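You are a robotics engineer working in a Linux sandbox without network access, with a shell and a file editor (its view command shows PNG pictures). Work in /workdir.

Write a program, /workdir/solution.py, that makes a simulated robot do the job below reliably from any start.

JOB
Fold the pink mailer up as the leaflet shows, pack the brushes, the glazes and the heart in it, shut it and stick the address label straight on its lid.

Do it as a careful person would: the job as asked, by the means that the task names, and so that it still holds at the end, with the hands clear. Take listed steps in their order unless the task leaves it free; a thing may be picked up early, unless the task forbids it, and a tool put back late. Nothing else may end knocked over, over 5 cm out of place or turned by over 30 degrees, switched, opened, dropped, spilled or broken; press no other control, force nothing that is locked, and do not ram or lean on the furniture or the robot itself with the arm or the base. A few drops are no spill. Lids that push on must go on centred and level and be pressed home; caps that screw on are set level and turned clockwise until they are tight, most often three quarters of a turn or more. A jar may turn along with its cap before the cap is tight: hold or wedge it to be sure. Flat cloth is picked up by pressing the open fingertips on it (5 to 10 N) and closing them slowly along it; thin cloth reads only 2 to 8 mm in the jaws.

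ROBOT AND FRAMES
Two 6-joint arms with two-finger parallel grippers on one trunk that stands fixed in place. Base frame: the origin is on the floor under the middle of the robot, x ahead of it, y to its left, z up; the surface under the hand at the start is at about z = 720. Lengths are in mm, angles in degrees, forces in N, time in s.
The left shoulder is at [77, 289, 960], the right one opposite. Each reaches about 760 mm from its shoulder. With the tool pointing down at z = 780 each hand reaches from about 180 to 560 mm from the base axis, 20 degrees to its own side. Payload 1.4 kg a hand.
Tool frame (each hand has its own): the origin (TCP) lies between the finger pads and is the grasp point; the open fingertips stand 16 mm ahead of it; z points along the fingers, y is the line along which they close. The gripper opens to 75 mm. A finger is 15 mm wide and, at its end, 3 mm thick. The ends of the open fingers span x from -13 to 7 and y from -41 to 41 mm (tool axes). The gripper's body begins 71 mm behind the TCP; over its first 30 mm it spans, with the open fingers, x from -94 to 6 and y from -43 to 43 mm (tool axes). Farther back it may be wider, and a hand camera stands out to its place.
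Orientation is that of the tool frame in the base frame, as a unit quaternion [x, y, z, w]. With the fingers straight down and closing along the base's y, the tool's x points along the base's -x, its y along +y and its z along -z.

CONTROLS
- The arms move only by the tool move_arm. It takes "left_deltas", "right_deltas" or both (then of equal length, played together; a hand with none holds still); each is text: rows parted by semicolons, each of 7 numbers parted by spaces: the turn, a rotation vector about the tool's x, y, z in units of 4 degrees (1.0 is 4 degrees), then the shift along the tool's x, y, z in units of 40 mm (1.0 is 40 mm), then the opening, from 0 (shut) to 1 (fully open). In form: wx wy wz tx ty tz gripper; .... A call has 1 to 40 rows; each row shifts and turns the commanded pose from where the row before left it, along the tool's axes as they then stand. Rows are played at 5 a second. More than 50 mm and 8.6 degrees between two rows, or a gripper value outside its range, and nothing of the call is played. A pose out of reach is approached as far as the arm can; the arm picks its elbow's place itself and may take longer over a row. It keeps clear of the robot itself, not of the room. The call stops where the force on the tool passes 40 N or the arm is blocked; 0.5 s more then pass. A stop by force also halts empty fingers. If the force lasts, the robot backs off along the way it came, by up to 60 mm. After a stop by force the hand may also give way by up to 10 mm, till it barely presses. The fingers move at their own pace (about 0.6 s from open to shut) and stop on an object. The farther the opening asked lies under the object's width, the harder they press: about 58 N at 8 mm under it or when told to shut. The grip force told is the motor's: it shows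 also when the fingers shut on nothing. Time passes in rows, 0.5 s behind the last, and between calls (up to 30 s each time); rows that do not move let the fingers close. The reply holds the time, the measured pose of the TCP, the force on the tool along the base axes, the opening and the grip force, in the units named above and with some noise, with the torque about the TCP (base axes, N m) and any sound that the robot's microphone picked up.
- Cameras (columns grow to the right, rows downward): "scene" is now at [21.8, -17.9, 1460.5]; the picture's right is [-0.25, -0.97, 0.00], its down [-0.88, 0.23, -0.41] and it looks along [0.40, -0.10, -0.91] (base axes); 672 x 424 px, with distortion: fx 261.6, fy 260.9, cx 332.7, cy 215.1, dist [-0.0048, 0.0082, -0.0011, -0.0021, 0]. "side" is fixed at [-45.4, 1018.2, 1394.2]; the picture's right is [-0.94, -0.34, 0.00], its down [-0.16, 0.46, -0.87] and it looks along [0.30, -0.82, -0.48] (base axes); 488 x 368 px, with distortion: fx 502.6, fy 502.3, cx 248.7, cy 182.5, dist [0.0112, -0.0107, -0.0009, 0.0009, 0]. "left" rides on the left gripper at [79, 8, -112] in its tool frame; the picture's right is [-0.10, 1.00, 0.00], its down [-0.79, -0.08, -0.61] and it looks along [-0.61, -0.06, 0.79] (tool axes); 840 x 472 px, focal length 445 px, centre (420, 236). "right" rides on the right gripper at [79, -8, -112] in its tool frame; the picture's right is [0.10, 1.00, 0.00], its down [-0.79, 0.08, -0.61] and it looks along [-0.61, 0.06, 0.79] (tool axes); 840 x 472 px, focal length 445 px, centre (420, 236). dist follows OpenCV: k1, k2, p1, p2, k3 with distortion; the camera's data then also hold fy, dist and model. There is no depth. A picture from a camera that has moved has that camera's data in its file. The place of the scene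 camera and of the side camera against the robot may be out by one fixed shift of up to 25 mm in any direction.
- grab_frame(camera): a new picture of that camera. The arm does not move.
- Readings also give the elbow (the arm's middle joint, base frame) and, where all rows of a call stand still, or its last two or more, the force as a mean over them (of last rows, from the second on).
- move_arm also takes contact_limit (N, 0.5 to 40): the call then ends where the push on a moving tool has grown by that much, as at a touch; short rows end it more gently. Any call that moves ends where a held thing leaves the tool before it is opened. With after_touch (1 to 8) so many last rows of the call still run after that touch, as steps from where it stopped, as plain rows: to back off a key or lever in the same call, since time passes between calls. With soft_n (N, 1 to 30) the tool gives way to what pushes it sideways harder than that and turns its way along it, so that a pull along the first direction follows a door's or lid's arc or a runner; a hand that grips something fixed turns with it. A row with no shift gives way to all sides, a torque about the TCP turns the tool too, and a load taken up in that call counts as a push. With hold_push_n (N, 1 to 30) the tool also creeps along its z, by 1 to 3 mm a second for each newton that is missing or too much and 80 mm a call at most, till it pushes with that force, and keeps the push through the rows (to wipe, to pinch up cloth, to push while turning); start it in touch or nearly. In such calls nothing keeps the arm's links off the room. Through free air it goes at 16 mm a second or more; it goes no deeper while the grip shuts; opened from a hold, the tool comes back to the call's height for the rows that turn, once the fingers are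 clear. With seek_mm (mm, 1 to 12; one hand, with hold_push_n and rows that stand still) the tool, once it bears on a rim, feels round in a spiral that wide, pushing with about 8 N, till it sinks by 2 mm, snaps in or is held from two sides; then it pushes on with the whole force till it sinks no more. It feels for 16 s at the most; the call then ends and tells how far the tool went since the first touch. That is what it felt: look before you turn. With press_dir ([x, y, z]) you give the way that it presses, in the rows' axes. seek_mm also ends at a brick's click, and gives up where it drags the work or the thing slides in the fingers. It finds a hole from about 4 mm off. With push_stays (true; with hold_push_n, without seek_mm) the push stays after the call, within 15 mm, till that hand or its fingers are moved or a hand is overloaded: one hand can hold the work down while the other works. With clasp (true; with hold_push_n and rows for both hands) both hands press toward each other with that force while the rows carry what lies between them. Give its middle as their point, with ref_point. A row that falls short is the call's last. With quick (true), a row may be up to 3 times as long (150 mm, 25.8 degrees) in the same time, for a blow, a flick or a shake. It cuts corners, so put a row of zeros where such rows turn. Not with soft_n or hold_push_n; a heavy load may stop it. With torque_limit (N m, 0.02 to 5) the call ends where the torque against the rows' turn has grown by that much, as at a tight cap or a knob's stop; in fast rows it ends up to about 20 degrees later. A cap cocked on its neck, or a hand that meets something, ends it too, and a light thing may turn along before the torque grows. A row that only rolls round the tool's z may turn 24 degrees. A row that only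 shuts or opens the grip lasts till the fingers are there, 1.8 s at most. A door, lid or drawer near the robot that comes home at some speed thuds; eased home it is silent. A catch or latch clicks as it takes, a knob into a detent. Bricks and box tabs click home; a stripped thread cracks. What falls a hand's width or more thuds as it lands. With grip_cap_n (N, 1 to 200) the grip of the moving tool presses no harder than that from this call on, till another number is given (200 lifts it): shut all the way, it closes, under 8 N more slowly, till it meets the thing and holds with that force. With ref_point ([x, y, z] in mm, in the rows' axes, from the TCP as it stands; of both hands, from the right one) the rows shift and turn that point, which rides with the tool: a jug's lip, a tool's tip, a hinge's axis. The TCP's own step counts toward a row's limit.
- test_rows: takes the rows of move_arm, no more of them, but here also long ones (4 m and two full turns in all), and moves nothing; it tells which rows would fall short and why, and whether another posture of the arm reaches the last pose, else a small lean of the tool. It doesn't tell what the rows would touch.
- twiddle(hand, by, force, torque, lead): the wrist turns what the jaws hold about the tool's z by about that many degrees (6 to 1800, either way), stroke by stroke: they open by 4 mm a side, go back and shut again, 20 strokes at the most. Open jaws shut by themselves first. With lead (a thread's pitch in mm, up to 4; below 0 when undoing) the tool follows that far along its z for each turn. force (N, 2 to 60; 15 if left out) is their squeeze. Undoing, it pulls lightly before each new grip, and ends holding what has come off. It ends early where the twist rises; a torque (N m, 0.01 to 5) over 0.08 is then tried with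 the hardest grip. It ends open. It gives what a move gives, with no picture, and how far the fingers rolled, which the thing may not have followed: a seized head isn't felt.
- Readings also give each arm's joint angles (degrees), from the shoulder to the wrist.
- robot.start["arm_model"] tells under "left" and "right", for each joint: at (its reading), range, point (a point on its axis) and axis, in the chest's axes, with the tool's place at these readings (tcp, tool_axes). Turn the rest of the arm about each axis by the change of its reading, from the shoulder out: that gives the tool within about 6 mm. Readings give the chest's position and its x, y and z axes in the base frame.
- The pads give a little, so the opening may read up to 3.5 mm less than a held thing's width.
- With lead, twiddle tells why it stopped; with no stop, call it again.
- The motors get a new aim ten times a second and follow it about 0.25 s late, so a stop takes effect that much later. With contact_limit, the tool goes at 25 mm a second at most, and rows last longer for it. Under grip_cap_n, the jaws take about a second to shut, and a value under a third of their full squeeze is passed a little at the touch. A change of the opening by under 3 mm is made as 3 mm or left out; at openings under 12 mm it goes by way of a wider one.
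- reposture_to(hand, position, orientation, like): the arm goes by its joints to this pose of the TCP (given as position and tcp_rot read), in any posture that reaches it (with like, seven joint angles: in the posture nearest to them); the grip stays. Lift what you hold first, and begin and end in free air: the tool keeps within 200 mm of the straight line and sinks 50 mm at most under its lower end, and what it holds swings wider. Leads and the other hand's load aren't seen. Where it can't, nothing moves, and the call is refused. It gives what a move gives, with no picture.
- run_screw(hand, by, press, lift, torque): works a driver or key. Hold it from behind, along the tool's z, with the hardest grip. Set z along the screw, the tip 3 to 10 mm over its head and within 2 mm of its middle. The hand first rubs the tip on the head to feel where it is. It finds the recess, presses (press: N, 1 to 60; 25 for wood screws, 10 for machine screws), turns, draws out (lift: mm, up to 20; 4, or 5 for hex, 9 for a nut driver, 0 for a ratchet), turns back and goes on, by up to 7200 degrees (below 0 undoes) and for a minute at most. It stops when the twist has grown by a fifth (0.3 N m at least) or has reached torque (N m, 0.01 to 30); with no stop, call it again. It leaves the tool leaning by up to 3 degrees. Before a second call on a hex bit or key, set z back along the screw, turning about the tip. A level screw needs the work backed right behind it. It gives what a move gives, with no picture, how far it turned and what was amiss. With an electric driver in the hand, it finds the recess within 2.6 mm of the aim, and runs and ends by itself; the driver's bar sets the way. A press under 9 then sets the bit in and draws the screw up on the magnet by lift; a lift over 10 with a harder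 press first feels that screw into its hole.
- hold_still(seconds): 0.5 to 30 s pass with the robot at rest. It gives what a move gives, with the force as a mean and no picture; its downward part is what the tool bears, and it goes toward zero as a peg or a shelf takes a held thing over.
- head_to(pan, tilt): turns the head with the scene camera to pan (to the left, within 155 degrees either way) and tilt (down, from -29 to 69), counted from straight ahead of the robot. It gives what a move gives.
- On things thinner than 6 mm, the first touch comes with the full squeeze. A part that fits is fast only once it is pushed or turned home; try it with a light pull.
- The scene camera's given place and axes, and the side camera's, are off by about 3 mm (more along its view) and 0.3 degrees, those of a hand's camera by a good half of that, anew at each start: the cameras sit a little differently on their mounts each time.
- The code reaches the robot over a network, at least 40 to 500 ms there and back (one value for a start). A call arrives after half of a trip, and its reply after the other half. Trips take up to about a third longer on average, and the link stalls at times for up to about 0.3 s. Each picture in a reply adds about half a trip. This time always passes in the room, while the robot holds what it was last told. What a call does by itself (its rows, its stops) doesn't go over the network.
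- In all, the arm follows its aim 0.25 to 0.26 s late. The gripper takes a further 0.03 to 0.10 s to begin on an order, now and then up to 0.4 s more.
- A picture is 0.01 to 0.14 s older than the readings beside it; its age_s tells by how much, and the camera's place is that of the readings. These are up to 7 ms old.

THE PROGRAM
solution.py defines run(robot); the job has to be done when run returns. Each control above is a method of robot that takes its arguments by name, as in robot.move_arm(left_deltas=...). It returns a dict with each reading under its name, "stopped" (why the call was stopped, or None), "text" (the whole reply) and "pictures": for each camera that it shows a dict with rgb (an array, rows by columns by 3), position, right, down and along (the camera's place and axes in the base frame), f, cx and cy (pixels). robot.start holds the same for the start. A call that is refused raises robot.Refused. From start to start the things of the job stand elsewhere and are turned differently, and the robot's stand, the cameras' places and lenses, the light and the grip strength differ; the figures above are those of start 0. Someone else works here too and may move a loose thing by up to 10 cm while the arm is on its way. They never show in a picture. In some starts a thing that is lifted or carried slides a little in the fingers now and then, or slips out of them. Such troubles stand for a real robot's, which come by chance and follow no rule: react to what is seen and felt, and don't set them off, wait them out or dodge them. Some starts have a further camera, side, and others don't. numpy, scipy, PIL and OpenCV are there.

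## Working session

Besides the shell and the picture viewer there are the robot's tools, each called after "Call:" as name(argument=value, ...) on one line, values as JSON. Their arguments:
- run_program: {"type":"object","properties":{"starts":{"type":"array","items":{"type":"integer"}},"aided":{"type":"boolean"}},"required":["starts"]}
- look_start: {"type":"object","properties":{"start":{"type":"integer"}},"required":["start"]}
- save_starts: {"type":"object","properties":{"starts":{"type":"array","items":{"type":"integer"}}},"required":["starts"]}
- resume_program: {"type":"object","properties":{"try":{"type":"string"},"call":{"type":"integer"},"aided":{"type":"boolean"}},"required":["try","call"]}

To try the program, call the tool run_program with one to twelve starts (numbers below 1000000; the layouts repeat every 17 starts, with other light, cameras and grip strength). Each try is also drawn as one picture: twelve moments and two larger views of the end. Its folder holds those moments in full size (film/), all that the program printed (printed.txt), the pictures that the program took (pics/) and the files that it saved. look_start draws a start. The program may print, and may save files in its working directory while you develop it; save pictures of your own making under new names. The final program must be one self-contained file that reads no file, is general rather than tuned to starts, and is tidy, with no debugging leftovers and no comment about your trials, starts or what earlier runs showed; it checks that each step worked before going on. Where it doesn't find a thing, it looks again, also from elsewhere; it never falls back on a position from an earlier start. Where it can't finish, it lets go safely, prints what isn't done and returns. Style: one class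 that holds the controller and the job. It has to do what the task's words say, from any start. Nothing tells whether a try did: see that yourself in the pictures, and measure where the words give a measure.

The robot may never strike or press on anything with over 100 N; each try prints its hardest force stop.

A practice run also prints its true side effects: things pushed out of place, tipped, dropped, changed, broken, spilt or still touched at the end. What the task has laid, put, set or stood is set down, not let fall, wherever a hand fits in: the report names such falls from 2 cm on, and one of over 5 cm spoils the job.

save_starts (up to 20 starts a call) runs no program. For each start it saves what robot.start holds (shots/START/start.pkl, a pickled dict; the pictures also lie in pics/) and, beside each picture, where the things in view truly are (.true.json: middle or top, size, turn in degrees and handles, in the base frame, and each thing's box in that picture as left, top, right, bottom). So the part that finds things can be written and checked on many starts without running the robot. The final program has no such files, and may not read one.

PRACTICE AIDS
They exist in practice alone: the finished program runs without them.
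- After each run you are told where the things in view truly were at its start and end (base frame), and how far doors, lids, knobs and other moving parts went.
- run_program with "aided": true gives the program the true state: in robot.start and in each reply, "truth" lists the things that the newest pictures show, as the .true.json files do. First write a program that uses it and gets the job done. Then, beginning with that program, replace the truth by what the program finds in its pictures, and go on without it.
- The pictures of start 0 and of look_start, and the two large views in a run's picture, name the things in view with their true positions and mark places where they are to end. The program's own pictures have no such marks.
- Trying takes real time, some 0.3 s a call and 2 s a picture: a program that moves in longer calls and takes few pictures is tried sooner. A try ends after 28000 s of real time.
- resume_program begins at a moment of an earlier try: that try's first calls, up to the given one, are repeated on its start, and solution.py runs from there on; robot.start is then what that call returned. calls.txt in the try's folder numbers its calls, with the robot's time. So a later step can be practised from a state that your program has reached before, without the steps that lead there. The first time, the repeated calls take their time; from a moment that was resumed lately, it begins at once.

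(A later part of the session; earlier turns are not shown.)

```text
truly, at the start (base frame, mm): pink mailer middle [378.0, 41.0, 721.0], turned -65.0 degrees; brushes middle [618.0, 430.0, 738.0], turned -110.0 degrees; pink mailer inside top [382.0, 43.0, 723.0], turned -65.0 degrees; glazes middle [547.0, 453.0, 739.0], turned -105.0 degrees; heart middle [469.0, 458.0, 738.0], turned -114.0 degrees; address label middle [410.0, -370.0, 795.0], turned -60.0 degrees; pink mailer front wall middle [296.0, 4.0, 721.0], turned to 0.0 degrees (shut 90.0, open 0.0); pink mailer right front ear middle [347.0, -106.0, 721.0], turned to -0.0 degrees (shut 90.0, open 0.0); pink mailer left front ear middle [247.0, 114.0, 721.0], turned to -0.0 degrees (shut 90.0, open 0.0); pink mailer right outer wall middle [432.0, -77.0, 721.0], turned to -0.0 degrees (shut 90.0, open 0.0); pink mailer right wall top middle [447.0, -109.0, 721.0], turned to -0.0 degrees (shut 90.0, open 0.0); pink mailer left outer wall middle [324.0, 159.0, 721.0], turned to -0.0 degrees (shut 90.0, open 0.0); pink mailer right inner wall middle [461.0, -140.0, 721.0], turned to 0.0 degrees (shut 90.0, open 0.0); pink mailer back wall middle [460.0, 79.0, 721.0], turned to -0.0 degrees (shut 90.0, open 0.0); pink mailer right back ear middle [510.0, -32.0, 721.0], turned to 0.0 degrees (shut 90.0, open 0.0); pink mailer left wall top middle [309.0, 191.0, 721.0], turned to -0.0 degrees (shut 90.0, open 0.0)
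truly, at the end (base frame, mm): pink mailer middle [434.0, -19.0, 721.0], turned -91.0 degrees; brushes middle [477.0, -17.0, 731.0], turned 89.0 degrees; pink mailer inside top [438.0, -19.0, 723.0], turned -91.0 degrees; glazes middle [450.0, -12.0, 732.0], turned 89.0 degrees; heart middle [412.0, -21.0, 731.0], turned -90.0 degrees; address label middle [438.0, -40.0, 784.0], turned -91.0 degrees; label feeder middle [449.0, -347.0, 757.0], turned -60.0 degrees; goods board middle [547.0, 453.0, 725.0], turned -108.0 degrees; pink mailer right wall top middle [432.0, -114.0, 785.0], turned to 89.0 degrees (shut 90.0, open 0.0); pink mailer right front ear middle [399.0, -113.0, 752.0], turned to 89.9 degrees (shut 90.0, open 0.0); pink mailer right outer wall middle [432.0, -117.0, 753.0], turned to 89.6 degrees (shut 90.0, open 0.0)
truly, parts that move: pink mailer front wall turns from 90 (shut) to 0 (open) degrees: 0 at the start, 0 to 138.9 on the way, 89.2 at the end; pink mailer right front ear turns from 90 (shut) to 0 (open) degrees: -0 at the start, -6.2 to 159.7 on the way, 89.9 at the end; pink mailer left front ear turns from 90 (shut) to 0 (open) degrees: -0 at the start, -6.2 to 161.6 on the way, 89.5 at the end; pink mailer right outer wall turns from 90 (shut) to 0 (open) degrees: -0 at the start, -3.4 to 91.6 on the way, 89.6 at the end; pink mailer right wall top turns from 90 (shut) to 0 (open) degrees: -0 at the start, -4.1 to 89.2 on the way, 89 at the end; pink mailer left outer wall turns from 90 (shut) to 0 (open) degrees: -0 at the start, -0 to 90.5 on the way, 89.6 at the end; pink mailer right inner wall turns from 90 (shut) to 0 (open) degrees: 0 at the start, 0 to 111.3 on the way, 90.3 at the end; pink mailer back wall turns from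 90 (shut) to 0 (open) degrees: -0 at the start, -0.1 to 91.2 on the way, 91.2 at the end
done (np.float64(2.7905006415753553), np.float64(0.4999999999999999))

start 135: the program ran to its end; ended at 1719 s after 750 calls; force stops 0; side effects: none; picture: runs/103_start135/film.png
truly, at the start (base frame, mm): pink mailer middle [450.0, -142.0, 721.0], turned -107.0 degrees; brushes middle [433.0, 203.0, 738.0], turned 123.0 degrees; pink mailer inside top [454.0, -143.0, 723.0], turned -107.0 degrees; glazes middle [494.0, 247.0, 739.0], turned 128.0 degrees; heart middle [544.0, 307.0, 738.0], turned 119.0 degrees; address label middle [414.0, -475.0, 795.0], turned -96.0 degrees; pink mailer front wall middle [364.0, -115.0, 721.0], turned to 0.0 degrees (shut 90.0, open 0.0); pink mailer right front ear middle [329.0, -231.0, 721.0], turned to -0.0 degrees (shut 90.0, open 0.0); pink mailer right outer wall middle [412.0, -266.0, 721.0], turned to -0.0 degrees (shut 90.0, open 0.0); pink mailer right wall top middle [401.0, -299.0, 721.0], turned to -0.0 degrees (shut 90.0, open 0.0); goods board middle [494.0, 247.0, 725.0], turned 125.0 degrees; pink mailer left front ear middle [401.0, 0.0, 721.0], turned to -0.0 degrees (shut 90.0, open 0.0); pink mailer back wall middle [537.0, -169.0, 721.0], turned to -0.0 degrees (shut 90.0, open 0.0); pink mailer right inner wall middle [391.0, -332.0, 721.0], turned to 0.0 degrees (shut 90.0, open 0.0); pink mailer left inner wall middle [510.0, 48.0, 721.0], turned to 0.0 degrees (shut 90.0, open 0.0); pink mailer left outer wall middle [489.0, -18.0, 721.0], turned to -0.0 degrees (shut 90.0, open 0.0)
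truly, at the end (base frame, mm): pink mailer middle [421.0, -52.0, 721.0], turned -97.0 degrees; brushes middle [466.0, -38.0, 731.0], turned 83.0 degrees; pink mailer inside top [425.0, -52.0, 723.0], turned -97.0 degrees; glazes middle [438.0, -52.0, 732.0], turned 83.0 degrees; heart middle [400.0, -53.0, 731.0], turned 83.0 degrees; address label middle [423.0, -75.0, 784.0], turned -96.0 degrees; label feeder middle [458.0, -480.0, 757.0], turned -96.0 degrees; goods board middle [496.0, 249.0, 725.0], turned 126.0 degrees; pink mailer right wall top middle [410.0, -146.0, 785.0], turned to 90.1 degrees (shut 90.0, open 0.0); pink mailer right front ear middle [377.0, -142.0, 752.0], turned to 89.9 degrees (shut 90.0, open 0.0); pink mailer right outer wall middle [409.0, -149.0, 753.0], turned to 89.6 degrees (shut 90.0, open 0.0); pink mailer right inner wall middle [410.0, -142.0, 753.0], turned to 89.2 degrees (shut 90.0, open 0.0); pink mailer right lid wing middle [411.0, -137.0, 759.0], turned to 92.7 degrees (shut 90.0, open 0.0); pink mailer right back ear middle [442.0, -150.0, 751.0], turned to 90.0 degrees (shut 90.0, open 0.0)
truly, parts that move: pink mailer front wall turns from 90 (shut) to 0 (open) degrees: 0 at the start, 0 to 138.4 on the way, 89.2 at the end; pink mailer right front ear turns from 90 (shut) to 0 (open) degrees: -0 at the start, -5.3 to 159.7 on the way, 89.9 at the end; pink mailer right outer wall turns from 90 (shut) to 0 (open) degrees: -0 at the start, -0.1 to 90.5 on the way, 89.6 at the end; pink mailer right wall top turns from 90 (shut) to 0 (open) degrees: -0 at the start, -0.4 to 98.2 on the way, 90.1 at the end; pink mailer left front ear turns from 90 (shut) to 0 (open) degrees: -0 at the start, -5.3 to 159.2 on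 the way, 89.5 at the end; pink mailer back wall turns from 90 (shut) to 0 (open) degrees: -0 at the start, -0.1 to 91.2 on the way, 91.2 at the end; pink mailer right inner wall turns from 90 (shut) to 0 (open) degrees: 0 at the start, 0 to 106.9 on the way, 89.2 at the end; pink mailer left inner wall turns from 90 (shut) to 0 (open) degrees: 0 at the start, -0.2 to 111.2 on the way, 88.9 at the end
done (np.float64(1.5571967739178734), np.float64(0.4999999999999995))

start 137: the program ran to its end; ended at 1733 s after 770 calls; force stops 0; side effects: none; picture: runs/103_start137/film.png
truly, at the start (base frame, mm): pink mailer middle [447.0, -172.0, 721.0], turned -75.0 degrees; brushes middle [489.0, 202.0, 738.0], turned 85.0 degrees; pink mailer inside top [451.0, -171.0, 723.0], turned -75.0 degrees; glazes middle [564.0, 199.0, 739.0], turned 90.0 degrees; heart middle [641.0, 215.0, 738.0], turned 81.0 degrees; address label middle [478.0, -503.0, 795.0], turned -128.0 degrees; pink mailer right front ear middle [393.0, -312.0, 721.0], turned to -0.0 degrees (shut 90.0, open 0.0); label feeder middle [514.0, -531.0, 757.0], turned -128.0 degrees; pink mailer right inner wall middle [499.0, -364.0, 721.0], turned to 0.0 degrees (shut 90.0, open 0.0); pink mailer right wall top middle [490.0, -331.0, 721.0], turned to -0.0 degrees (shut 90.0, open 0.0); pink mailer right outer wall middle [481.0, -297.0, 721.0], turned to -0.0 degrees (shut 90.0, open 0.0); pink mailer front wall middle [360.0, -195.0, 721.0], turned to 0.0 degrees (shut 90.0, open 0.0)
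truly, at the end (base frame, mm): pink mailer middle [413.0, -118.0, 721.0], turned -92.0 degrees; brushes middle [456.0, -117.0, 731.0], turned 88.0 degrees; pink mailer inside top [417.0, -118.0, 723.0], turned -92.0 degrees; glazes middle [429.0, -115.0, 732.0], turned 88.0 degrees; heart middle [391.0, -117.0, 731.0], turned 86.0 degrees; address label middle [414.0, -144.0, 788.0], turned -91.0 degrees; label feeder middle [514.0, -530.0, 757.0], turned -128.0 degrees; pink mailer right wall top middle [410.0, -213.0, 784.0], turned to 92.0 degrees (shut 90.0, open 0.0); pink mailer right front ear middle [377.0, -212.0, 752.0], turned to 89.8 degrees (shut 90.0, open 0.0); pink mailer right outer wall middle [410.0, -216.0, 753.0], turned to 89.6 degrees (shut 90.0, open 0.0); pink mailer right lid wing middle [409.0, -204.0, 763.0], turned to 92.3 degrees (shut 90.0, open 0.0); pink mailer right inner wall middle [410.0, -209.0, 753.0], turned to 87.3 degrees (shut 90.0, open 0.0); pink mailer right back ear middle [442.0, -214.0, 751.0], turned to 90.0 degrees (shut 90.0, open 0.0); pink mailer lid middle [413.0, -118.0, 786.0], turned to 87.5 degrees (shut 90.0, open 0.0); pink mailer tuck flap middle [357.0, -116.0, 759.0], turned to 92.1 degrees (shut 90.0, open 0.0); pink mailer front wall middle [354.0, -116.0, 753.0], turned to 89.3 degrees (shut 90.0, open 0.0)
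truly, parts that move: pink mailer right front ear turns from 90 (shut) to 0 (open) degrees: -0 at the start, -3.4 to 162.1 on the way, 89.8 at the end; pink mailer right inner wall turns from 90 (shut) to 0 (open) degrees: 0 at the start, -0.1 to 104.9 on the way, 87.3 at the end; pink mailer right wall top turns from 90 (shut) to 0 (open) degrees: -0 at the start, -0.1 to 97.1 on the way, 92 at the end; pink mailer right outer wall turns from 90 (shut) to 0 (open) degrees: -0 at the start, -0.1 to 90.5 on the way, 89.6 at the end; pink mailer front wall turns from 90 (shut) to 0 (open) degrees: 0 at the start, 0 to 137.1 on the way, 89.3 at the end; pink mailer right back ear turns from 90 (shut) to 0 (open) degrees: -0 at the start, -0 to 172 on the way, 90 at the end; pink mailer left outer wall turns from 90 (shut) to 0 (open) degrees: -0 at the start, -0.3 to 92 on the way, 89.6 at the end; pink mailer left wall top turns from 90 (shut) to 0 (open) degrees: -0 at the start, -3.8 to 89.8 on the way, 89.5 at the end
done (np.float64(6.116729457215684), np.float64(0.4999999999999997))
```

```bash
cd /workdir; ls runs | tail -15; grep -n "leant on\|TROUBLE" runs/103_*/log.txt | head -30; tail -60 runs/103_start137/log.txt | cut -c1-220
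```

```text
100_start190
100_start191
102_start176
103_start127
103_start129
103_start130
103_start131
103_start132
103_start133
103_start134
103_start135
103_start137
103_start140
103_start156
103_start157
runs/103_start127/log.txt:88:  TROUBLE bending the front by 38 degrees the front does not come off the table until_done:2616 perform:1378 raise_front:1530 start_fold:1519
runs/103_start129/log.txt:228:  !351 ['the left forearm leant on something, up to 7 N']
runs/103_start132/log.txt:342:  TROUBLE brushes the left arm was stopped on its way stow:2713 perform:1378 pack:2397 approach:1387 go:1193
runs/103_start133/log.txt:87:  TROUBLE bending the front by 38 degrees the left arm cannot reach [331. -73. 757.] pry:1483 tip_up:1460 rock:1445 move:1003 play:992
runs/103_start135/log.txt:29:  TROUBLE bending the back ear by 80 degrees there is no place on the table that leaves room for the hands until_done:2616 perform:1371
runs/103_start137/log.txt:28:  TROUBLE bending the back ear by 80 degrees there is no place on the table that leaves room for the hands until_done:2616 perform:1371
runs/103_start140/log.txt:255:  !391 ['the right forearm leant on something, up to 7 N']
runs/103_start140/log.txt:300:  TROUBLE bending the wing by 80 degrees there is no clear way for the right hand fold_wing:2073 let_go:1613 rest:1202 go:1186 route:1177
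runs/103_start140/log.txt:396:  TROUBLE heart the left arm was stopped on its way pick:2344 reach_for:2322 next_carry:2313 draw_out:2243 go:1193
runs/103_start156/log.txt:347:  TROUBLE brushes the left arm was stopped on its way stow:2713 perform:1378 pack:2397 approach:1387 go:1193
runs/103_start157/log.txt:376:  TROUBLE heart the left arm was stopped on its way pick:2344 reach_for:2322 next_carry:2313 draw_out:2243 go:1193
MARK opening_the_lid call 643 time 1487 cpu 181
MARK packed_heart call 643 time 1487 cpu 181
MARK bending_the_wing_by_80_degrees call 644 time 1493 cpu 181
MARK bending_the_flap_by_68_degrees call 644 time 1493 cpu 181
  label plan [-1.6 -0.  35.1 43.1] [27.5 45.  -6.1]
  rehearsed lid left [ 416.3 -111.9  -91.3] 0.71 False
  track left 241 0.77 moved [ 0.7 -0.8 -0.4]
#653 t1513 holds r miss[ 1.4  0.1 -1.4] F[ 0 -1 11] o0 | 
#656 t1517 shut 121 80 l miss[0.7 3.2 6.4] F[-2 -3  0] o75 | 
#657 t1520 shut 101 80 l miss[-0.6  2.9  3.1] F[2 3 0] o75 | B90 L-15
#658 t1521 shut 82 80 l miss[-0.1 -1.   4.5] F[2 4 2] o75 | B91 L5 ro90
#659 t1523 shut 64 80 l miss[-1.5 -1.   3.8] F[-2 -3 -1] o75 | box[413, -116, 721] y-92 t0 L23
#660 t1524 shut 50 80 l miss[-1.8 -1.1  4.2] F[2 3 2] o75 | L37
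#663 t1527 shut 38 80 l miss[-2.6  0.9 -0.3] F[-1 -2  0] o75 | L51
#666 t1531 shut 38 88 l miss[-3.2 -1.9 -1.7] F[0 0 1] o42 | box[413, -116, 721] y-91 t0 L53 T93
#669 t1534 shut 38 101 l miss[-4.  -3.  -2.8] F[1 0 1] o38 | L56 T100
#672 t1537 shut 37 113 l miss[-3.6 -1.1 -0.9] F[-2 -3  2] o33 | box[414, -116, 721] y-92 t0 L54 T116
#675 t1540 shut 36 124 l miss[-2.4  0.5 -1.1] F[-3 -3  3] o30 | B90 L55 T126
#678 t1543 shut 28 123 l miss[-1.2  3.5  3.7] F[-3 -2  4] o30 | L59 T128
#681 t1546 shut 22 118 l miss[-0.7  3.4  1.2] F[0 0 0] o31 | L66 T127
#683 t1548 shut 18 114 l miss[ 0.2  1.1 -1.3] F[0 0 1] o35 | B91 L72 T120
#684 t1550 shut 16 98 l miss[ 0.8 -0.5 -4.5] F[-1  0  1] o50 | L76 T100
#685 t1552 shut 14 98 l miss[ 1.3  1.  -5. ] F[-1  0  1] o62 | L78 T98
#686 t1553 shut 8 98 l miss[ 1.3  3.1 -3.3] F[-3 -2  1] o62 | L84 T94
#687 t1554 shut 1 98 l miss[ 1.2  3.7 -2.6] F[0 0 3] o62 | L91 T88
#689 t1563 pressed l miss[-1.7  4.5 -5.1] F[-1 -1 13] o62 | 
  track left 298 0.81 moved [-0.3 -4.7  0. ]
  gauge lid expected 87 likely [86. 90.] range 65285
  gauge flap expected 89 likely [ 56. 108.] range 6119
#698 t1589 lid checked | box[414, -116, 721] y-92 t0 F89 B91 L91 T88 lfe89 lbe89 rfe90 rbe90 lo89 lt89 li89 ro89 rt92 ri87 lw91 rw92 | off [ 2.7 -1.4  0.3] lbe-4 lt+4 bru [-2.5 42.9 11. ] y-180 t0; gla [-3.6 15.9 12. ] y
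#698 t1589 STEP bending the lid by 75 degrees | box[414, -116, 721] y-92 t0 F89 B91 L91 T88 lfe89 lbe89 rfe90 rbe90 lo89 lt89 li89 ro89 rt92 ri87 lw91 rw92 | off [ 2.7 -1.4  0.3] lbe-4 lt+4 bru [-2.5 42.9 11. ] y-180 t0;
MARK bending_the_lid_by_75_degrees call 698 time 1589 cpu 187
MARK bending_the_lid_by_85_degrees call 698 time 1589 cpu 187
  label plan [-2.1 -0.  35.1 42.8] [27.1 44.7 -5.8]
  rehearsed lid right [ 416.7 -117.4  -91.7] 0.65 False
  label 0.90 [-1.6 -4.7  1.5]
  label plan [-1.7 -0.  35.5 42.8] [134.7  33.5  -6.6]
#706 scoop 0 label [478.0, -503.0, 795.0] yaw -128.0 tilt 0 [795.0, 796.0] tip [ 455.5 -481.4  798. ] o30.4 bru [-2.5 42.9 11. ] y-180 t0; gla [-3.6 15.9 12. ] y-180 t0; hea [ -0.2 -22.   11. ] y178 t0
#708 scoop 1 label [478.0, -503.0, 795.0] yaw -128.0 tilt 0 [795.0, 796.0] tip [ 466.2 -489.3  798. ] o30.4 bru [-2.5 42.9 11. ] y-180 t0; gla [-3.6 15.9 12. ] y-180 t0; hea [ -0.2 -22.   11. ] y178 t0
#710 scoop 2 label [479.0, -503.0, 799.0] yaw -128.0 tilt 0 [795.0, 803.0] tip [ 467.9 -490.8  806.5] o30.4 bru [-2.5 42.9 11. ] y-180 t0; gla [-3.6 15.9 12. ] y-180 t0; hea [ -0.2 -22.   11. ] y178 t0
#712 scoop 3 label [480.0, -504.0, 802.0] yaw -128.0 tilt 0 [795.0, 810.0] tip [ 462.5 -489.   799.9] o0.3 bru [-2.5 42.9 11. ] y-180 t0; gla [-3.6 15.9 12. ] y-180 t0; hea [ -0.2 -22.   11. ] y178 t0
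#715 lifted label [474.0, -499.0, 849.0] yaw -128.0 tilt 39 [826.0, 873.0] tip [ 460.6 -487.8  864.4] o0.3 bru [-2.5 42.9 11. ] y-180 t0; gla [-3.6 15.9 12. ] y-180 t0; hea [ -0.2 -22.   11. ] y178 t0
  track right 168 0.97 moved [ 0.5 -0.2 -0.2]
  track left 192 0.87 moved [ 0.2  1.1 -0.1]
  in jaws 0.69 1.9957627935058841 [ -0.7 -23.7   0. ] 0.06972444691166059
#725 near label [427.0, -139.0, 816.0] yaw -91.0 tilt 47 [788.0, 844.0] tip [ 414.  -138.6  834. ] o0.3 bru [-2.5 42.9 11. ] y-180 t0; gla [-3.6 15.9 12. ] y-180 t0; hea [ -0.2 -22.   11. ] y178 t0; add [22.5 13.8 96. ] 
#727 down label [419.0, -140.0, 794.0] yaw -91.0 tilt 2 [784.0, 803.0] tip [ 397.7 -138.8  793.1] o0.3 bru [-2.5 42.9 11. ] y-180 t0; gla [-3.6 15.9 12. ] y-180 t0; hea [ -0.3 -21.   11. ] y178 t0; add [23.8  5.8 74. ] y
#735 t1661 holds l miss[-1.4  1.5 -0.1] F[-2 -3 10] o0 | box[414, -118, 721] y-92 t0
#739 off label [415.0, -144.0, 785.0] yaw -91.0 tilt 2 [784.0, 786.0] tip [ 363.4 -134.4  833.7] o14.2 bru [-2.5 42.9 11. ] y-179 t0; gla [-3.6 15.9 12. ] y-179 t0; hea [ -0.2 -22.   11. ] y179 t0; add [25.9  1.9 65. ] y
#743 t1681 STEP laying the label | box[414, -118, 721] y-92 t0 F89 B91 L91 T88 lfe89 lbe89 rfe89 rbe90 lo89 lt89 li89 ro89 rt92 ri87 lw91 rw92 | off [3.3 1.4 0.1] lbe-4 lt+4 bru [-2.5 42.9 11. ] y-179 t0; gla [-3.6 15.9 
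MARK laying_the_label call 743 time 1681 cpu 198
  rehearsed lid left [ 417.3 -116.6  -91.9] 1.12 False
  track left 154 0.72 moved [1.9 2.7 0.3]
  label on lid 0.75 [-0.  -3.9  0.5]
  realign left [-1.   5.  10.2]
  track left 143 0.66 moved [-2.1 -0.4 -0.1]
  label on lid 0.74 [ 0.3 -6.1  0.5]
#769 t1733 STEP pressing the label on | box[413, -118, 721] y-92 t0 F89 B91 L87 T92 lfe89 lbe89 rfe89 rbe90 lo89 lt89 li89 ro89 rt92 ri87 lw91 rw92 | off [4.1 3.7 0.3] T-4 lbe-4 lt+4 bru [-2.5 42.9 11. ] y-180 t0; gla [-
MARK pressing_the_label_on call 769 time 1733 cpu 201
#770 t1733 DONE | box[413, -118, 721] y-92 t0 F89 B91 L87 T92 lfe89 lbe89 rfe89 rbe90 lo89 lt89 li89 ro89 rt92 ri87 lw91 rw92 | off [4.1 3.7 0.3] T-4 lbe-4 lt+4 bru [-2.5 42.9 11. ] y-180 t0; gla [-3.6 15.9 12. ] y-180 t
```

```bash
cd /workdir; cat dev/c9_job.py; wc -l dev/c*.py
```

```text
    # ------------------------------------------------------------ the job

    def recover(self, *creases):
        """Takes both hands away and sees how the mailer and these creases stand."""
        for hand in sorted(HANDS, key=lambda hand: hand == self.carrier):
            try:
                self.withdraw(hand)
            except Failed:      # stopped on its way: it goes on from there
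                self.withdraw(hand)
        self.loosen(10, 5)
        self.review(*creases)

    def until_done(self, what, todo, make_step, wish, creases=(), tries=6):
        """Repeats a step until `todo` no longer names any hands that it is left to."""
        for _ in range(tries):
            if not todo():
                break
            try:
                self.perform(make_step, todo(), wish)
            except Failed as trouble:
                self.note('TROUBLE', what, trouble, where(trouble))
                self.recover(*creases)
            self.say('STEP ' + what)
        if todo():
            raise Failed(what + ' did not work')
        self.mark(what.replace(' ', '_'))

    def bend(self, panel, least, make_step, wish, tries=6):
        """Repeats a step until a panel in the middle, or the two of its kind, stay bent by this much."""
        creases = {hand: panel if panel in PANELS else f'{hand} {panel}' for hand in HANDS}

        def todo():
            return [hand for hand, name in creases.items() if self.angles()[name] < least or name in self.unfinished]

        watched = sorted({*creases.values(), *['lid'] * (panel == 'flap')})
        self.until_done(f'bending the {panel} by {least} degrees', todo, make_step, wish, watched, tries)

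    def unrolled(self):
        return [hand for hand in HANDS if hand not in self.seated]

    def recover_walls(self, sides, keep_up):
        """Sees how the side walls stand after a trouble. A hand that holds the back wall up may keep hold of it."""
        walls, arm = [f'{side} {part}' for side in sides for part in ('outer', 'inner')], self.arms.get(self.carrier)
        if keep_up and arm and arm.retreat and 0.6 < arm.opening < 6:
            with suppress(Failed):
                self.withdraw(OTHER[self.carrier])
                self.move(self.carrier, arm.retreat[0], step=3)
                self.loosen(10, 5)
                self.watch(*walls)
                return
        x, P, raised = self.x.copy(), self.P.copy(), self.angles()['back'] > 15
        self.recover(*['back'] * (len(sides) == 2), *walls)
        if raised and self.angles()['back'] < 15:
            self.x, self.P = x, P       # the blank has tipped onto its lid
            self.expect({'back': 26}, 4)

    def fold_walls(self):
        """Rolls both side walls; one hand holds the mailer while the other one works."""
        for attempt in range(10):
            todo = self.unrolled()
            if not todo:
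                break
            try:
                if len(todo) == 1:
                    self.perform(self.roll, todo, 'second wall')
                elif self.angles()['back'] < 20 and not self.carrier:
                    self.perform(lambda hand: self.raise_back(hand, 64, 30), HANDS, 'back')
                else:
                    self.perform(self.roll, [OTHER[self.carrier]] if self.carrier else todo, 'first wall')
            except Failed as trouble:
                self.note('TROUBLE walls', trouble, where(trouble))
                self.recover_walls(todo, keep_up=attempt % 3 > 0)
            self.say('STEP roll')
            self.mark('wall%d' % len(self.unrolled()))
        if self.unrolled():
            raise Failed('rolling the side walls did not work')
        self.mark('tray')

    def fold(self):
        self.bend('back ear', 80, self.fold_back_ear, 'back ear')
        self.bend('front', 38, self.raise_front, 'front')
        self.bend('front', 66, self.overfold_front, 'overfold')
        self.bend('front ear', 80, self.fold_front_ear, 'front ear')
        self.bend('inner', 9, self.lift_inner_wall, 'side')
        self.fold_walls()
        self.fold_lid()

    def fold_lid(self):
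        self.bend('wing', 80, self.fold_wing, 'lid')
        self.bend('flap', 68, self.fold_flap, 'lid')

    def open_lid(self):
        """Bends the lid back, out of the way of the packing, if it has come forward."""
        with suppress(Failed):
            self.until_done('opening the lid', lambda: HANDS if self.angles()['lid'] > -18 else [], self.fold_flap, 'lid',
                            ('flap', 'lid'), tries=2)

    def hands_for(self, name):
        hand = 'left' if self.place_of(name)[1, 3] > -60 else 'right'
        return [hand, OTHER[hand]] if name in self.stowed else [hand]

    def stow(self, name):
        """Brings a thing into the tray and into its row. After a trouble it is sought; after a fall it is set down anew."""
        self.leeway, self.fallen, lost = 0.0, False, False
        for _ in range(12):
            try:
                self.open_lid()
                if lost:
                    self.find(self.hands_for(name)[0], name)
                fallen, self.fallen, lost = self.fallen, False, False
                if not fallen and self.lies_behind(name, GOODS[name].line - self.leeway):
                    break
                straight = self.lies_behind(name, -36) and abs(self.stowed[name][0, 0]) > 0.85
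                step = self.nudge_back if straight and name != 'heart' and not fallen else self.pack
                self.rest(OTHER[self.hands_for(name)[0]])
                self.perform(lambda hand: step(hand, name), self.hands_for(name), 'lid')
            except Failed as trouble:
                self.note('TROUBLE', name, trouble, where(trouble))
                self.recover('lid')
                lost = True
            self.say('STEP ' + name)
        if name not in self.stowed:
            raise Failed(f'packing the {name} did not work')
        self.mark('packed_' + name)

    def fill(self):
        for name in GOODS:
            self.stow(name)
        self.rest(*HANDS)

    def shut(self):
        for _ in range(5):
            with suppress(Failed):
                if self.angles()['lid'] < 30:
                    self.fold_lid()
                self.bend('lid', 75, self.shut_lid, 'lid', tries=1)
                self.bend('lid', 85, self.press_lid, 'lid', tries=1)
                return
        if self.angles()['lid'] < 82:
            raise Failed('the lid does not stay shut')

    def label(self):
        self.until_done('laying the label', lambda: [] if self.label_laid else ['right'], self.stick_label, 'lid', tries=5)
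        self.until_done('pressing the label on', lambda: [] if self.label_off else HANDS, self.press_label, 'lid', tries=2)
        if self.label_off[0] > 10 or self.label_off[1] > 5:
            raise Failed('the label is stuck %.0f mm and %.0f degrees off its place' % self.label_off)

    def work(self):
        steps = [('find the things', self.survey), ('fold the mailer', self.fold), ('pack the goods', self.fill),
                 ('shut the lid', self.shut), ('stick the label on', self.label)]
        try:
            while steps:
                steps[0][1]()
                steps.pop(0)
        except (Failed, self.robot.Refused) as trouble:
            print(f'Stopped: {trouble}. Not done:', ', '.join(name for name, _ in steps))
            for hand in HANDS:
                with suppress(Failed, self.robot.Refused):
                    self.withdraw(hand)
        else:
            print('The mailer is folded, packed, shut and labelled.')


def run(robot):
    Packer(robot).work()
   339 dev/c0_head.py
   137 dev/c1_arm.py
   408 dev/c2_see.py
   145 dev/c3_move.py
   363 dev/c4_plan.py
   629 dev/c5_fold.py
   155 dev/c6_lid.py
   255 dev/c7_pack.py
   165 dev/c8_label.py
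   166 dev/c9_job.py
  2762 total
```

```bash
cd /workdir; cat dev/c8_label.py; sed -n '/def press_lid/,$p' dev/c6_lid.py
```

```text
    # ------------------------------------------------------------ the label
    # Its frame: origin in the middle of its face, Y from the barcode end, which overhangs the feeder, to the other one.

    @staticmethod
    def on_label(T, tip, heading, pitch, flip, opening=0.0):
        """The pose with the lower fingertip at a place in the label's frame, pointing along the label and down."""
        R = rx(-pitch) @ rz(heading) @ rx(-90)
        return T @ pose(tip + R @ [0, -opening / 2, 0], R @ rz(180 * (flip > 0))) @ pose([-1.5, 0, -TIP])

    def spot_label(self, hand):
        """Measures where the label lies on its feeder, with a hand's camera."""
        for reach, far in ((25, (130, 170, 260)), (130, (220, 280, 330)), (130, (150, 200, 330))):
            cam = self.look_down(hand, self.places['label'][:3, 3], far)
            score, T = self.locate(cam, 'label', self.places['label'], reach, 12 if reach < 100 else 48, DARK)
            self.note('label', '%.2f' % score, difference(T, self.places['label'])[[0, 1, 5]])
            if score > 0.65:
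                self.keep('label', T)
                self.keep('feeder', T)
                if reach < 100 or far[1] < 250:
                    return
        raise Failed('the label is not to be seen')

    def scoop_plan(self, heading, pitch, flip):
        """The lower finger goes under the label's free end and bends it up; then the upper one closes on it."""
        flat, steep = (rx(-angle) @ rz(heading)[:, 1] for angle in (0, pitch))
        wide, under = np.interp(pitch, (35, 70), (30, 50)), NIP - 11 * flat + 11 * steep
        under[2] = min(under[2], -9)
        behind = under - np.interp(pitch, (35, 70), (14, 8)) * flat
        tips = [(behind - 38 * steep, wide), (behind, wide), (under, wide), (NIP, wide), (NIP, 0)]
        return [(self.on_label(self.places['label'], tip, heading, pitch, flip, gap), gap) for tip, gap in tips]

    def lay_plan(self, heading, pitch, flip, nip=NIP):
        """The far end of the label comes down first; then the rest is rolled down toward the fingers."""
        place, poses = self.box() @ LABEL, []
        for chord, lift in ((pitch + 3, 25), (pitch + 3, 6), (pitch, 0), (0.7 * pitch, 0), (0.4 * pitch, 0), (9, 0)):
            length = (39 - nip[1]) * (1 - np.radians(pitch - chord) ** 2 / 10)
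            tip = np.array([nip[0], 41, lift]) + rx(-chord) @ [0, -length, 0]
            poses.append(self.on_label(place, tip, heading, pitch, flip))
        away = [pose(place[:3, :3] @ rz(heading) @ [0, -back, back / 5]) @ poses[-1] for back in (14, 35)]
        return [*poses, *away, pose([0, 0, 30]) @ away[-1]]

    def label_plan(self, hand):
        """How one hand takes the label and lays it, and how the other one pins its far end."""
        def plan(heading, flip, steep, pitch):
            return [T for T, _ in self.scoop_plan(heading, steep, flip)] + self.lay_plan(heading, pitch, flip)

        stages = [dict(opening=45)] + [dict(opening=gap, touch='card', ignore=['label']) for gap in (45, 45, 45, 0)]
        stages = [dict(stage, folds=SHUT) for stage in stages + [dict(opening=10, touch='card')] * 9]
        ranges = [(-25, 0, 25), (-1, 0, 1), (30, 35, 84), (36, 40, 64)]
        heading, flip, steep, pitch = self.choose(hand, plan, ranges, stages, jumps=(0, 1, 2, 3, *range(5, 13)))
        place = self.box() @ LABEL

        def pin(twist, forward, leftward):
            T = self.standing(place[:3, :3] @ tilted(forward, leftward, twist), apply(place, [0, 26, 0]))
            return [pose([0, 0, 30]) @ T, T]

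        ranges = [(-180, 90, 180), (-45, -SIDE[hand] * 25, 45), (-45, -10, 30)]
        values = self.choose(OTHER[hand], pin, ranges, [dict(opening=0, touch='card', folds=SHUT)] * 2,
                             avoid=self.occupied(hand, self.lay_plan(heading, pitch, flip)[5::3], 14))
        self.note('label plan', [heading, flip, steep, pitch], values)
        return heading, flip, steep, pitch, SimpleNamespace(hand=OTHER[hand], pose=pin(*values)[1], opening=0, force=8)

    def take_label(self, hand, heading, flip, steep):
        """Pinches the overhanging end of the label and lifts it off the feeder."""
        path = self.scoop_plan(heading, steep, flip)
        self.go(hand, *path[0])
        for k, (T, gap) in enumerate(path[1:]):
            self.move(hand, T, opening=gap, ramp=True, step=3, grip_cap_n=200, firm=gap > 0)
            if k == 0:
                self.settle(hand)
            self.lab('scoop %d' % k, hand)
        self.move(hand)
        self.move(hand, pose([0, 0, 70]) @ T, step=4)
        self.lab('lifted', hand)
        if self.locate(self.shot(hand), 'label', self.places['label'], 12, 12, DARK)[0] > 0.55:
            raise Failed('the label has stayed on its feeder')
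        del self.things['label']
        self.arms[hand].cargo = np.array([(x, 0, z, 8) for x in (-18, 18) for z in (35, 55, 75)], float)

    def label_in_jaws(self, hand, heading, flip):
        """The true heading and place of the fingertips on the label, as the other hand's camera sees them."""
        for way in ([0, -0.2, -1], [0.3 * SIDE[hand], -0.2, -1]):
            with suppress(Failed):
                cam = self.look(OTHER[hand], apply(self.tool(hand), [0, 0, 45]), self.box()[:3, :3] @ way, (170, 200, 300))
                if not self.track_near(cam):
                    continue
                held = self.tool(hand) @ inverse(self.on_label(np.eye(4), NIP, heading, 0, flip))
                score, T = max((self.locate(cam, 'label', held @ about(NIP, rx(-sag)), 15, 24, PINK)
                                for sag in range(-4, 13, 4)), key=lambda found: found[0])
                T = inverse(T) @ self.tool(hand)
                self.note('in jaws', '%.2f' % score, np.degrees(np.arctan2(-T[0, 2], T[1, 2])) - heading, apply(T, [1.5, 0, TIP]), T[2, 2])
                if score > 0.55:
                    return np.degrees(np.arctan2(-T[0, 2], T[1, 2])), apply(T, [1.5, 0, TIP])
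        return heading, NIP

    def lay_label(self, hand, heading, flip, pitch, holder):
        """Lays the label on the lid, and draws the finger off its glue while the other hand pins it."""
        for _ in range(3):
            self.go(hand, self.lay_plan(heading, pitch, flip)[0])
            self.loosen(1, 0.4)
            if self.track_near(self.shot(hand)):
                break
            self.loosen(10, 5)
            self.watch()
        heading, nip = self.label_in_jaws(hand, heading, flip)
        path = self.lay_plan(heading, pitch, flip, nip)
        self.move(hand, path[1], step=6)
        self.settle(hand, within=0.6)
        self.lab('near', hand)
        self.arms[hand].cargo, self.label_laid = NO_CARGO, True
        self.move(hand, *path[2:6], step=4, firm=False)
        self.lab('down', hand)
        with suppress(Failed):
            self.hold(holder)
        self.move(hand, opening=14, firm=False)
        self.move(hand, *path[6:8], step=3, firm=False)
        self.move(hand, path[8], step=10, firm=False)
        self.lab('off', hand)
        self.let_go(holder.hand)
        self.rest(hand)

    def stick_label(self, hand):
        """Takes the label from its feeder and lays it on the lid."""
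        self.label_plan(hand)
        yield
        self.spot_label(hand)
        self.planned = self.box()
        heading, flip, steep, pitch, holder = self.label_plan(hand)
        self.take_label(hand, heading, flip, steep)
        self.lay_label(hand, heading, flip, pitch, holder)

    def label_on_lid(self, hand):
        """The label's pose in the mailer's frame, as a hand's camera sees it from above."""
        way = self.box()[:3, :3] @ [-0.3 * SIDE[hand], 0.1, -1]
        cam = self.look(hand, apply(self.box(), [0, 0, 66]), way, (180, 220, 300))
        self.refit(cam, ())
        score, T = self.locate(cam, 'label', self.box() @ LABEL, 45, 30, PINK)
        self.note('label on lid', '%.2f' % score, difference(T, self.box() @ LABEL)[[0, 1, 5]])
        if score < 0.5:
            raise Failed('the label is not to be seen on the lid')
        return inverse(self.box()) @ T

    def press_label(self, hand):
        """Dabs the label down all over with the open fingertips, and sees how far it is off its place."""
        def dabs(place):
            def plan(twist, forward):
                R = place[:3, :3] @ rz(90 if twist > 0 else -90) @ ry(forward) @ DOWN
                return [self.standing(R, apply(place, [0, y, 0])) for y in np.linspace(31, -31, 6)]

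            return plan(*self.choose(hand, plan, [(-1, 0, 1), (-40, 0, 40)], [dict(opening=26, touch='card')] * 6))

        dabs(self.box() @ LABEL)
        yield
        place = self.label_on_lid(hand)
        path = dabs(self.box() @ place)
        self.go(hand, pose([0, 0, 30]) @ path[0], 26)
        for T in path:
            self.move(hand, pose([0, 0, 7]) @ T, step=8)
            self.move(hand, T, push=[0, 0, -8], step=3)
            self.move(hand, pose([0, 0, 7]) @ T, push=[0, 0, 0], step=3)
        self.move(hand, pose([0, 0, 40]) @ path[-1], step=10)
        error = difference(self.label_on_lid(hand), LABEL)
        self.rest(hand)
        self.label_off = np.hypot(*error[:2]), abs(error[5])
    def press_lid(self, hand):
        """Holds a lid that has sprung back down for a while, with shut fingertips."""
        def plan(twist, forward, leftward):
            T = self.standing(tilted(forward, leftward, twist), apply(self.box(), [-30, -25, 65.5]))
            return [pose([0, 0, 55]) @ T, T]

        ranges = [(-180, 0, 180), (-30, 10, 45), (-40, 0, 40)]
        T = plan(*self.choose(hand, plan, ranges, [dict(opening=0, touch='card', folds=SHUT)] * 2))[1]
        yield
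        self.hold(SimpleNamespace(hand=hand, pose=T, opening=0, force=12), 55)
        self.take(self.robot.hold_still(seconds=25))
        self.expect(SHUT, 3)
        self.let_go(hand)
        self.check_lid(hand)

    def check_lid(self, hand):
        """Sees from the side how lid and flap stand."""
        self.rest(hand)
        point = apply(self.box(), [0, 0, 70] if self.angles()['lid'] > 45 else [0, 60, 120])
        for hand in (hand, OTHER[hand]):
            with suppress(Failed):
                way = self.box()[:3, :3] @ [-SIDE[hand], 0, -0.6]
                cam = self.look(hand, point, way, (200, 240, 330))
                self.rest(hand)
                if self.refit(cam, ['lid', 'flap']):
                    self.say('lid checked')
                    return
        self.watch('lid')

    def review(self, *creases):
        """Sees how the mailer and these creases stand. The head sees the lid poorly, so a surprise there is checked."""
        believed = self.angles()['lid']
        self.watch(*creases)
        if 'lid' in creases and abs(self.angles()['lid'] - believed) > 8:
            self.expect({name: self.angles()[name] for name in ('lid', 'flap')}, 12)
            self.check_lid('right')
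```

```bash
cd /workdir; sed -n '740,775p' runs/103_start137/calls.txt | cut -c1-260; ls runs/103_start137 runs/103_start137/film; ls runs/103_start137/pics | tail -5
```

```text
740 1668.5 s move_arm
741 1669.9 s move_arm
742 1675.2 s move_arm
743 1681.5 s move_arm
744 1689.2 s move_arm
745 1689.3 s grab_frame
746 1695.8 s move_arm
747 1697.1 s move_arm
748 1698.3 s move_arm
749 1699.6 s move_arm
750 1700.6 s move_arm
751 1701.8 s move_arm
752 1703.1 s move_arm
753 1704.2 s move_arm
754 1705.4 s move_arm
755 1706.7 s move_arm
756 1707.7 s move_arm
757 1708.9 s move_arm
758 1710.2 s move_arm
759 1711.2 s move_arm
760 1712.5 s move_arm
761 1713.7 s move_arm
762 1714.8 s move_arm
763 1716.0 s move_arm
764 1717.2 s move_arm
765 1718.7 s move_arm
766 1724.6 s move_arm
767 1725.4 s move_arm
768 1725.5 s grab_frame
769 1733.0 s move_arm
770 1733.1 s grab_frame
runs/103_start137:
calls.txt
ck_bending_the_back_ear_by_80_degrees.pkl
ck_bending_the_flap_by_68_degrees.pkl
ck_bending_the_front_by_38_degrees.pkl
ck_bending_the_front_by_66_degrees.pkl
ck_bending_the_front_ear_by_80_degrees.pkl
ck_bending_the_inner_by_9_degrees.pkl
ck_bending_the_lid_by_75_degrees.pkl
ck_bending_the_lid_by_85_degrees.pkl
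ck_bending_the_wing_by_80_degrees.pkl
ck_cal.pkl
ck_laying_the_label.pkl
ck_opening_the_lid.pkl
ck_packed_brushes.pkl
ck_packed_glazes.pkl
ck_packed_heart.pkl
ck_pressing_the_label_on.pkl
ck_tray.pkl
ck_wall0.pkl
ck_wall1.pkl
ck_wall2.pkl
data.pkl
film
film.png
log.txt
pics
printed.txt
solution.py
world.pkl

runs/103_start137/film:
00_0s.png
01_51s.png
02_138s.png
03_220s.png
04_341s.png
05_667s.png
06_785s.png
07_979s.png
08_1118s.png
09_1237s.png
10_1696s.png
11_1733s.png
794_left.png
818_left.json
818_left.png
820_scene.json
820_scene.png
```

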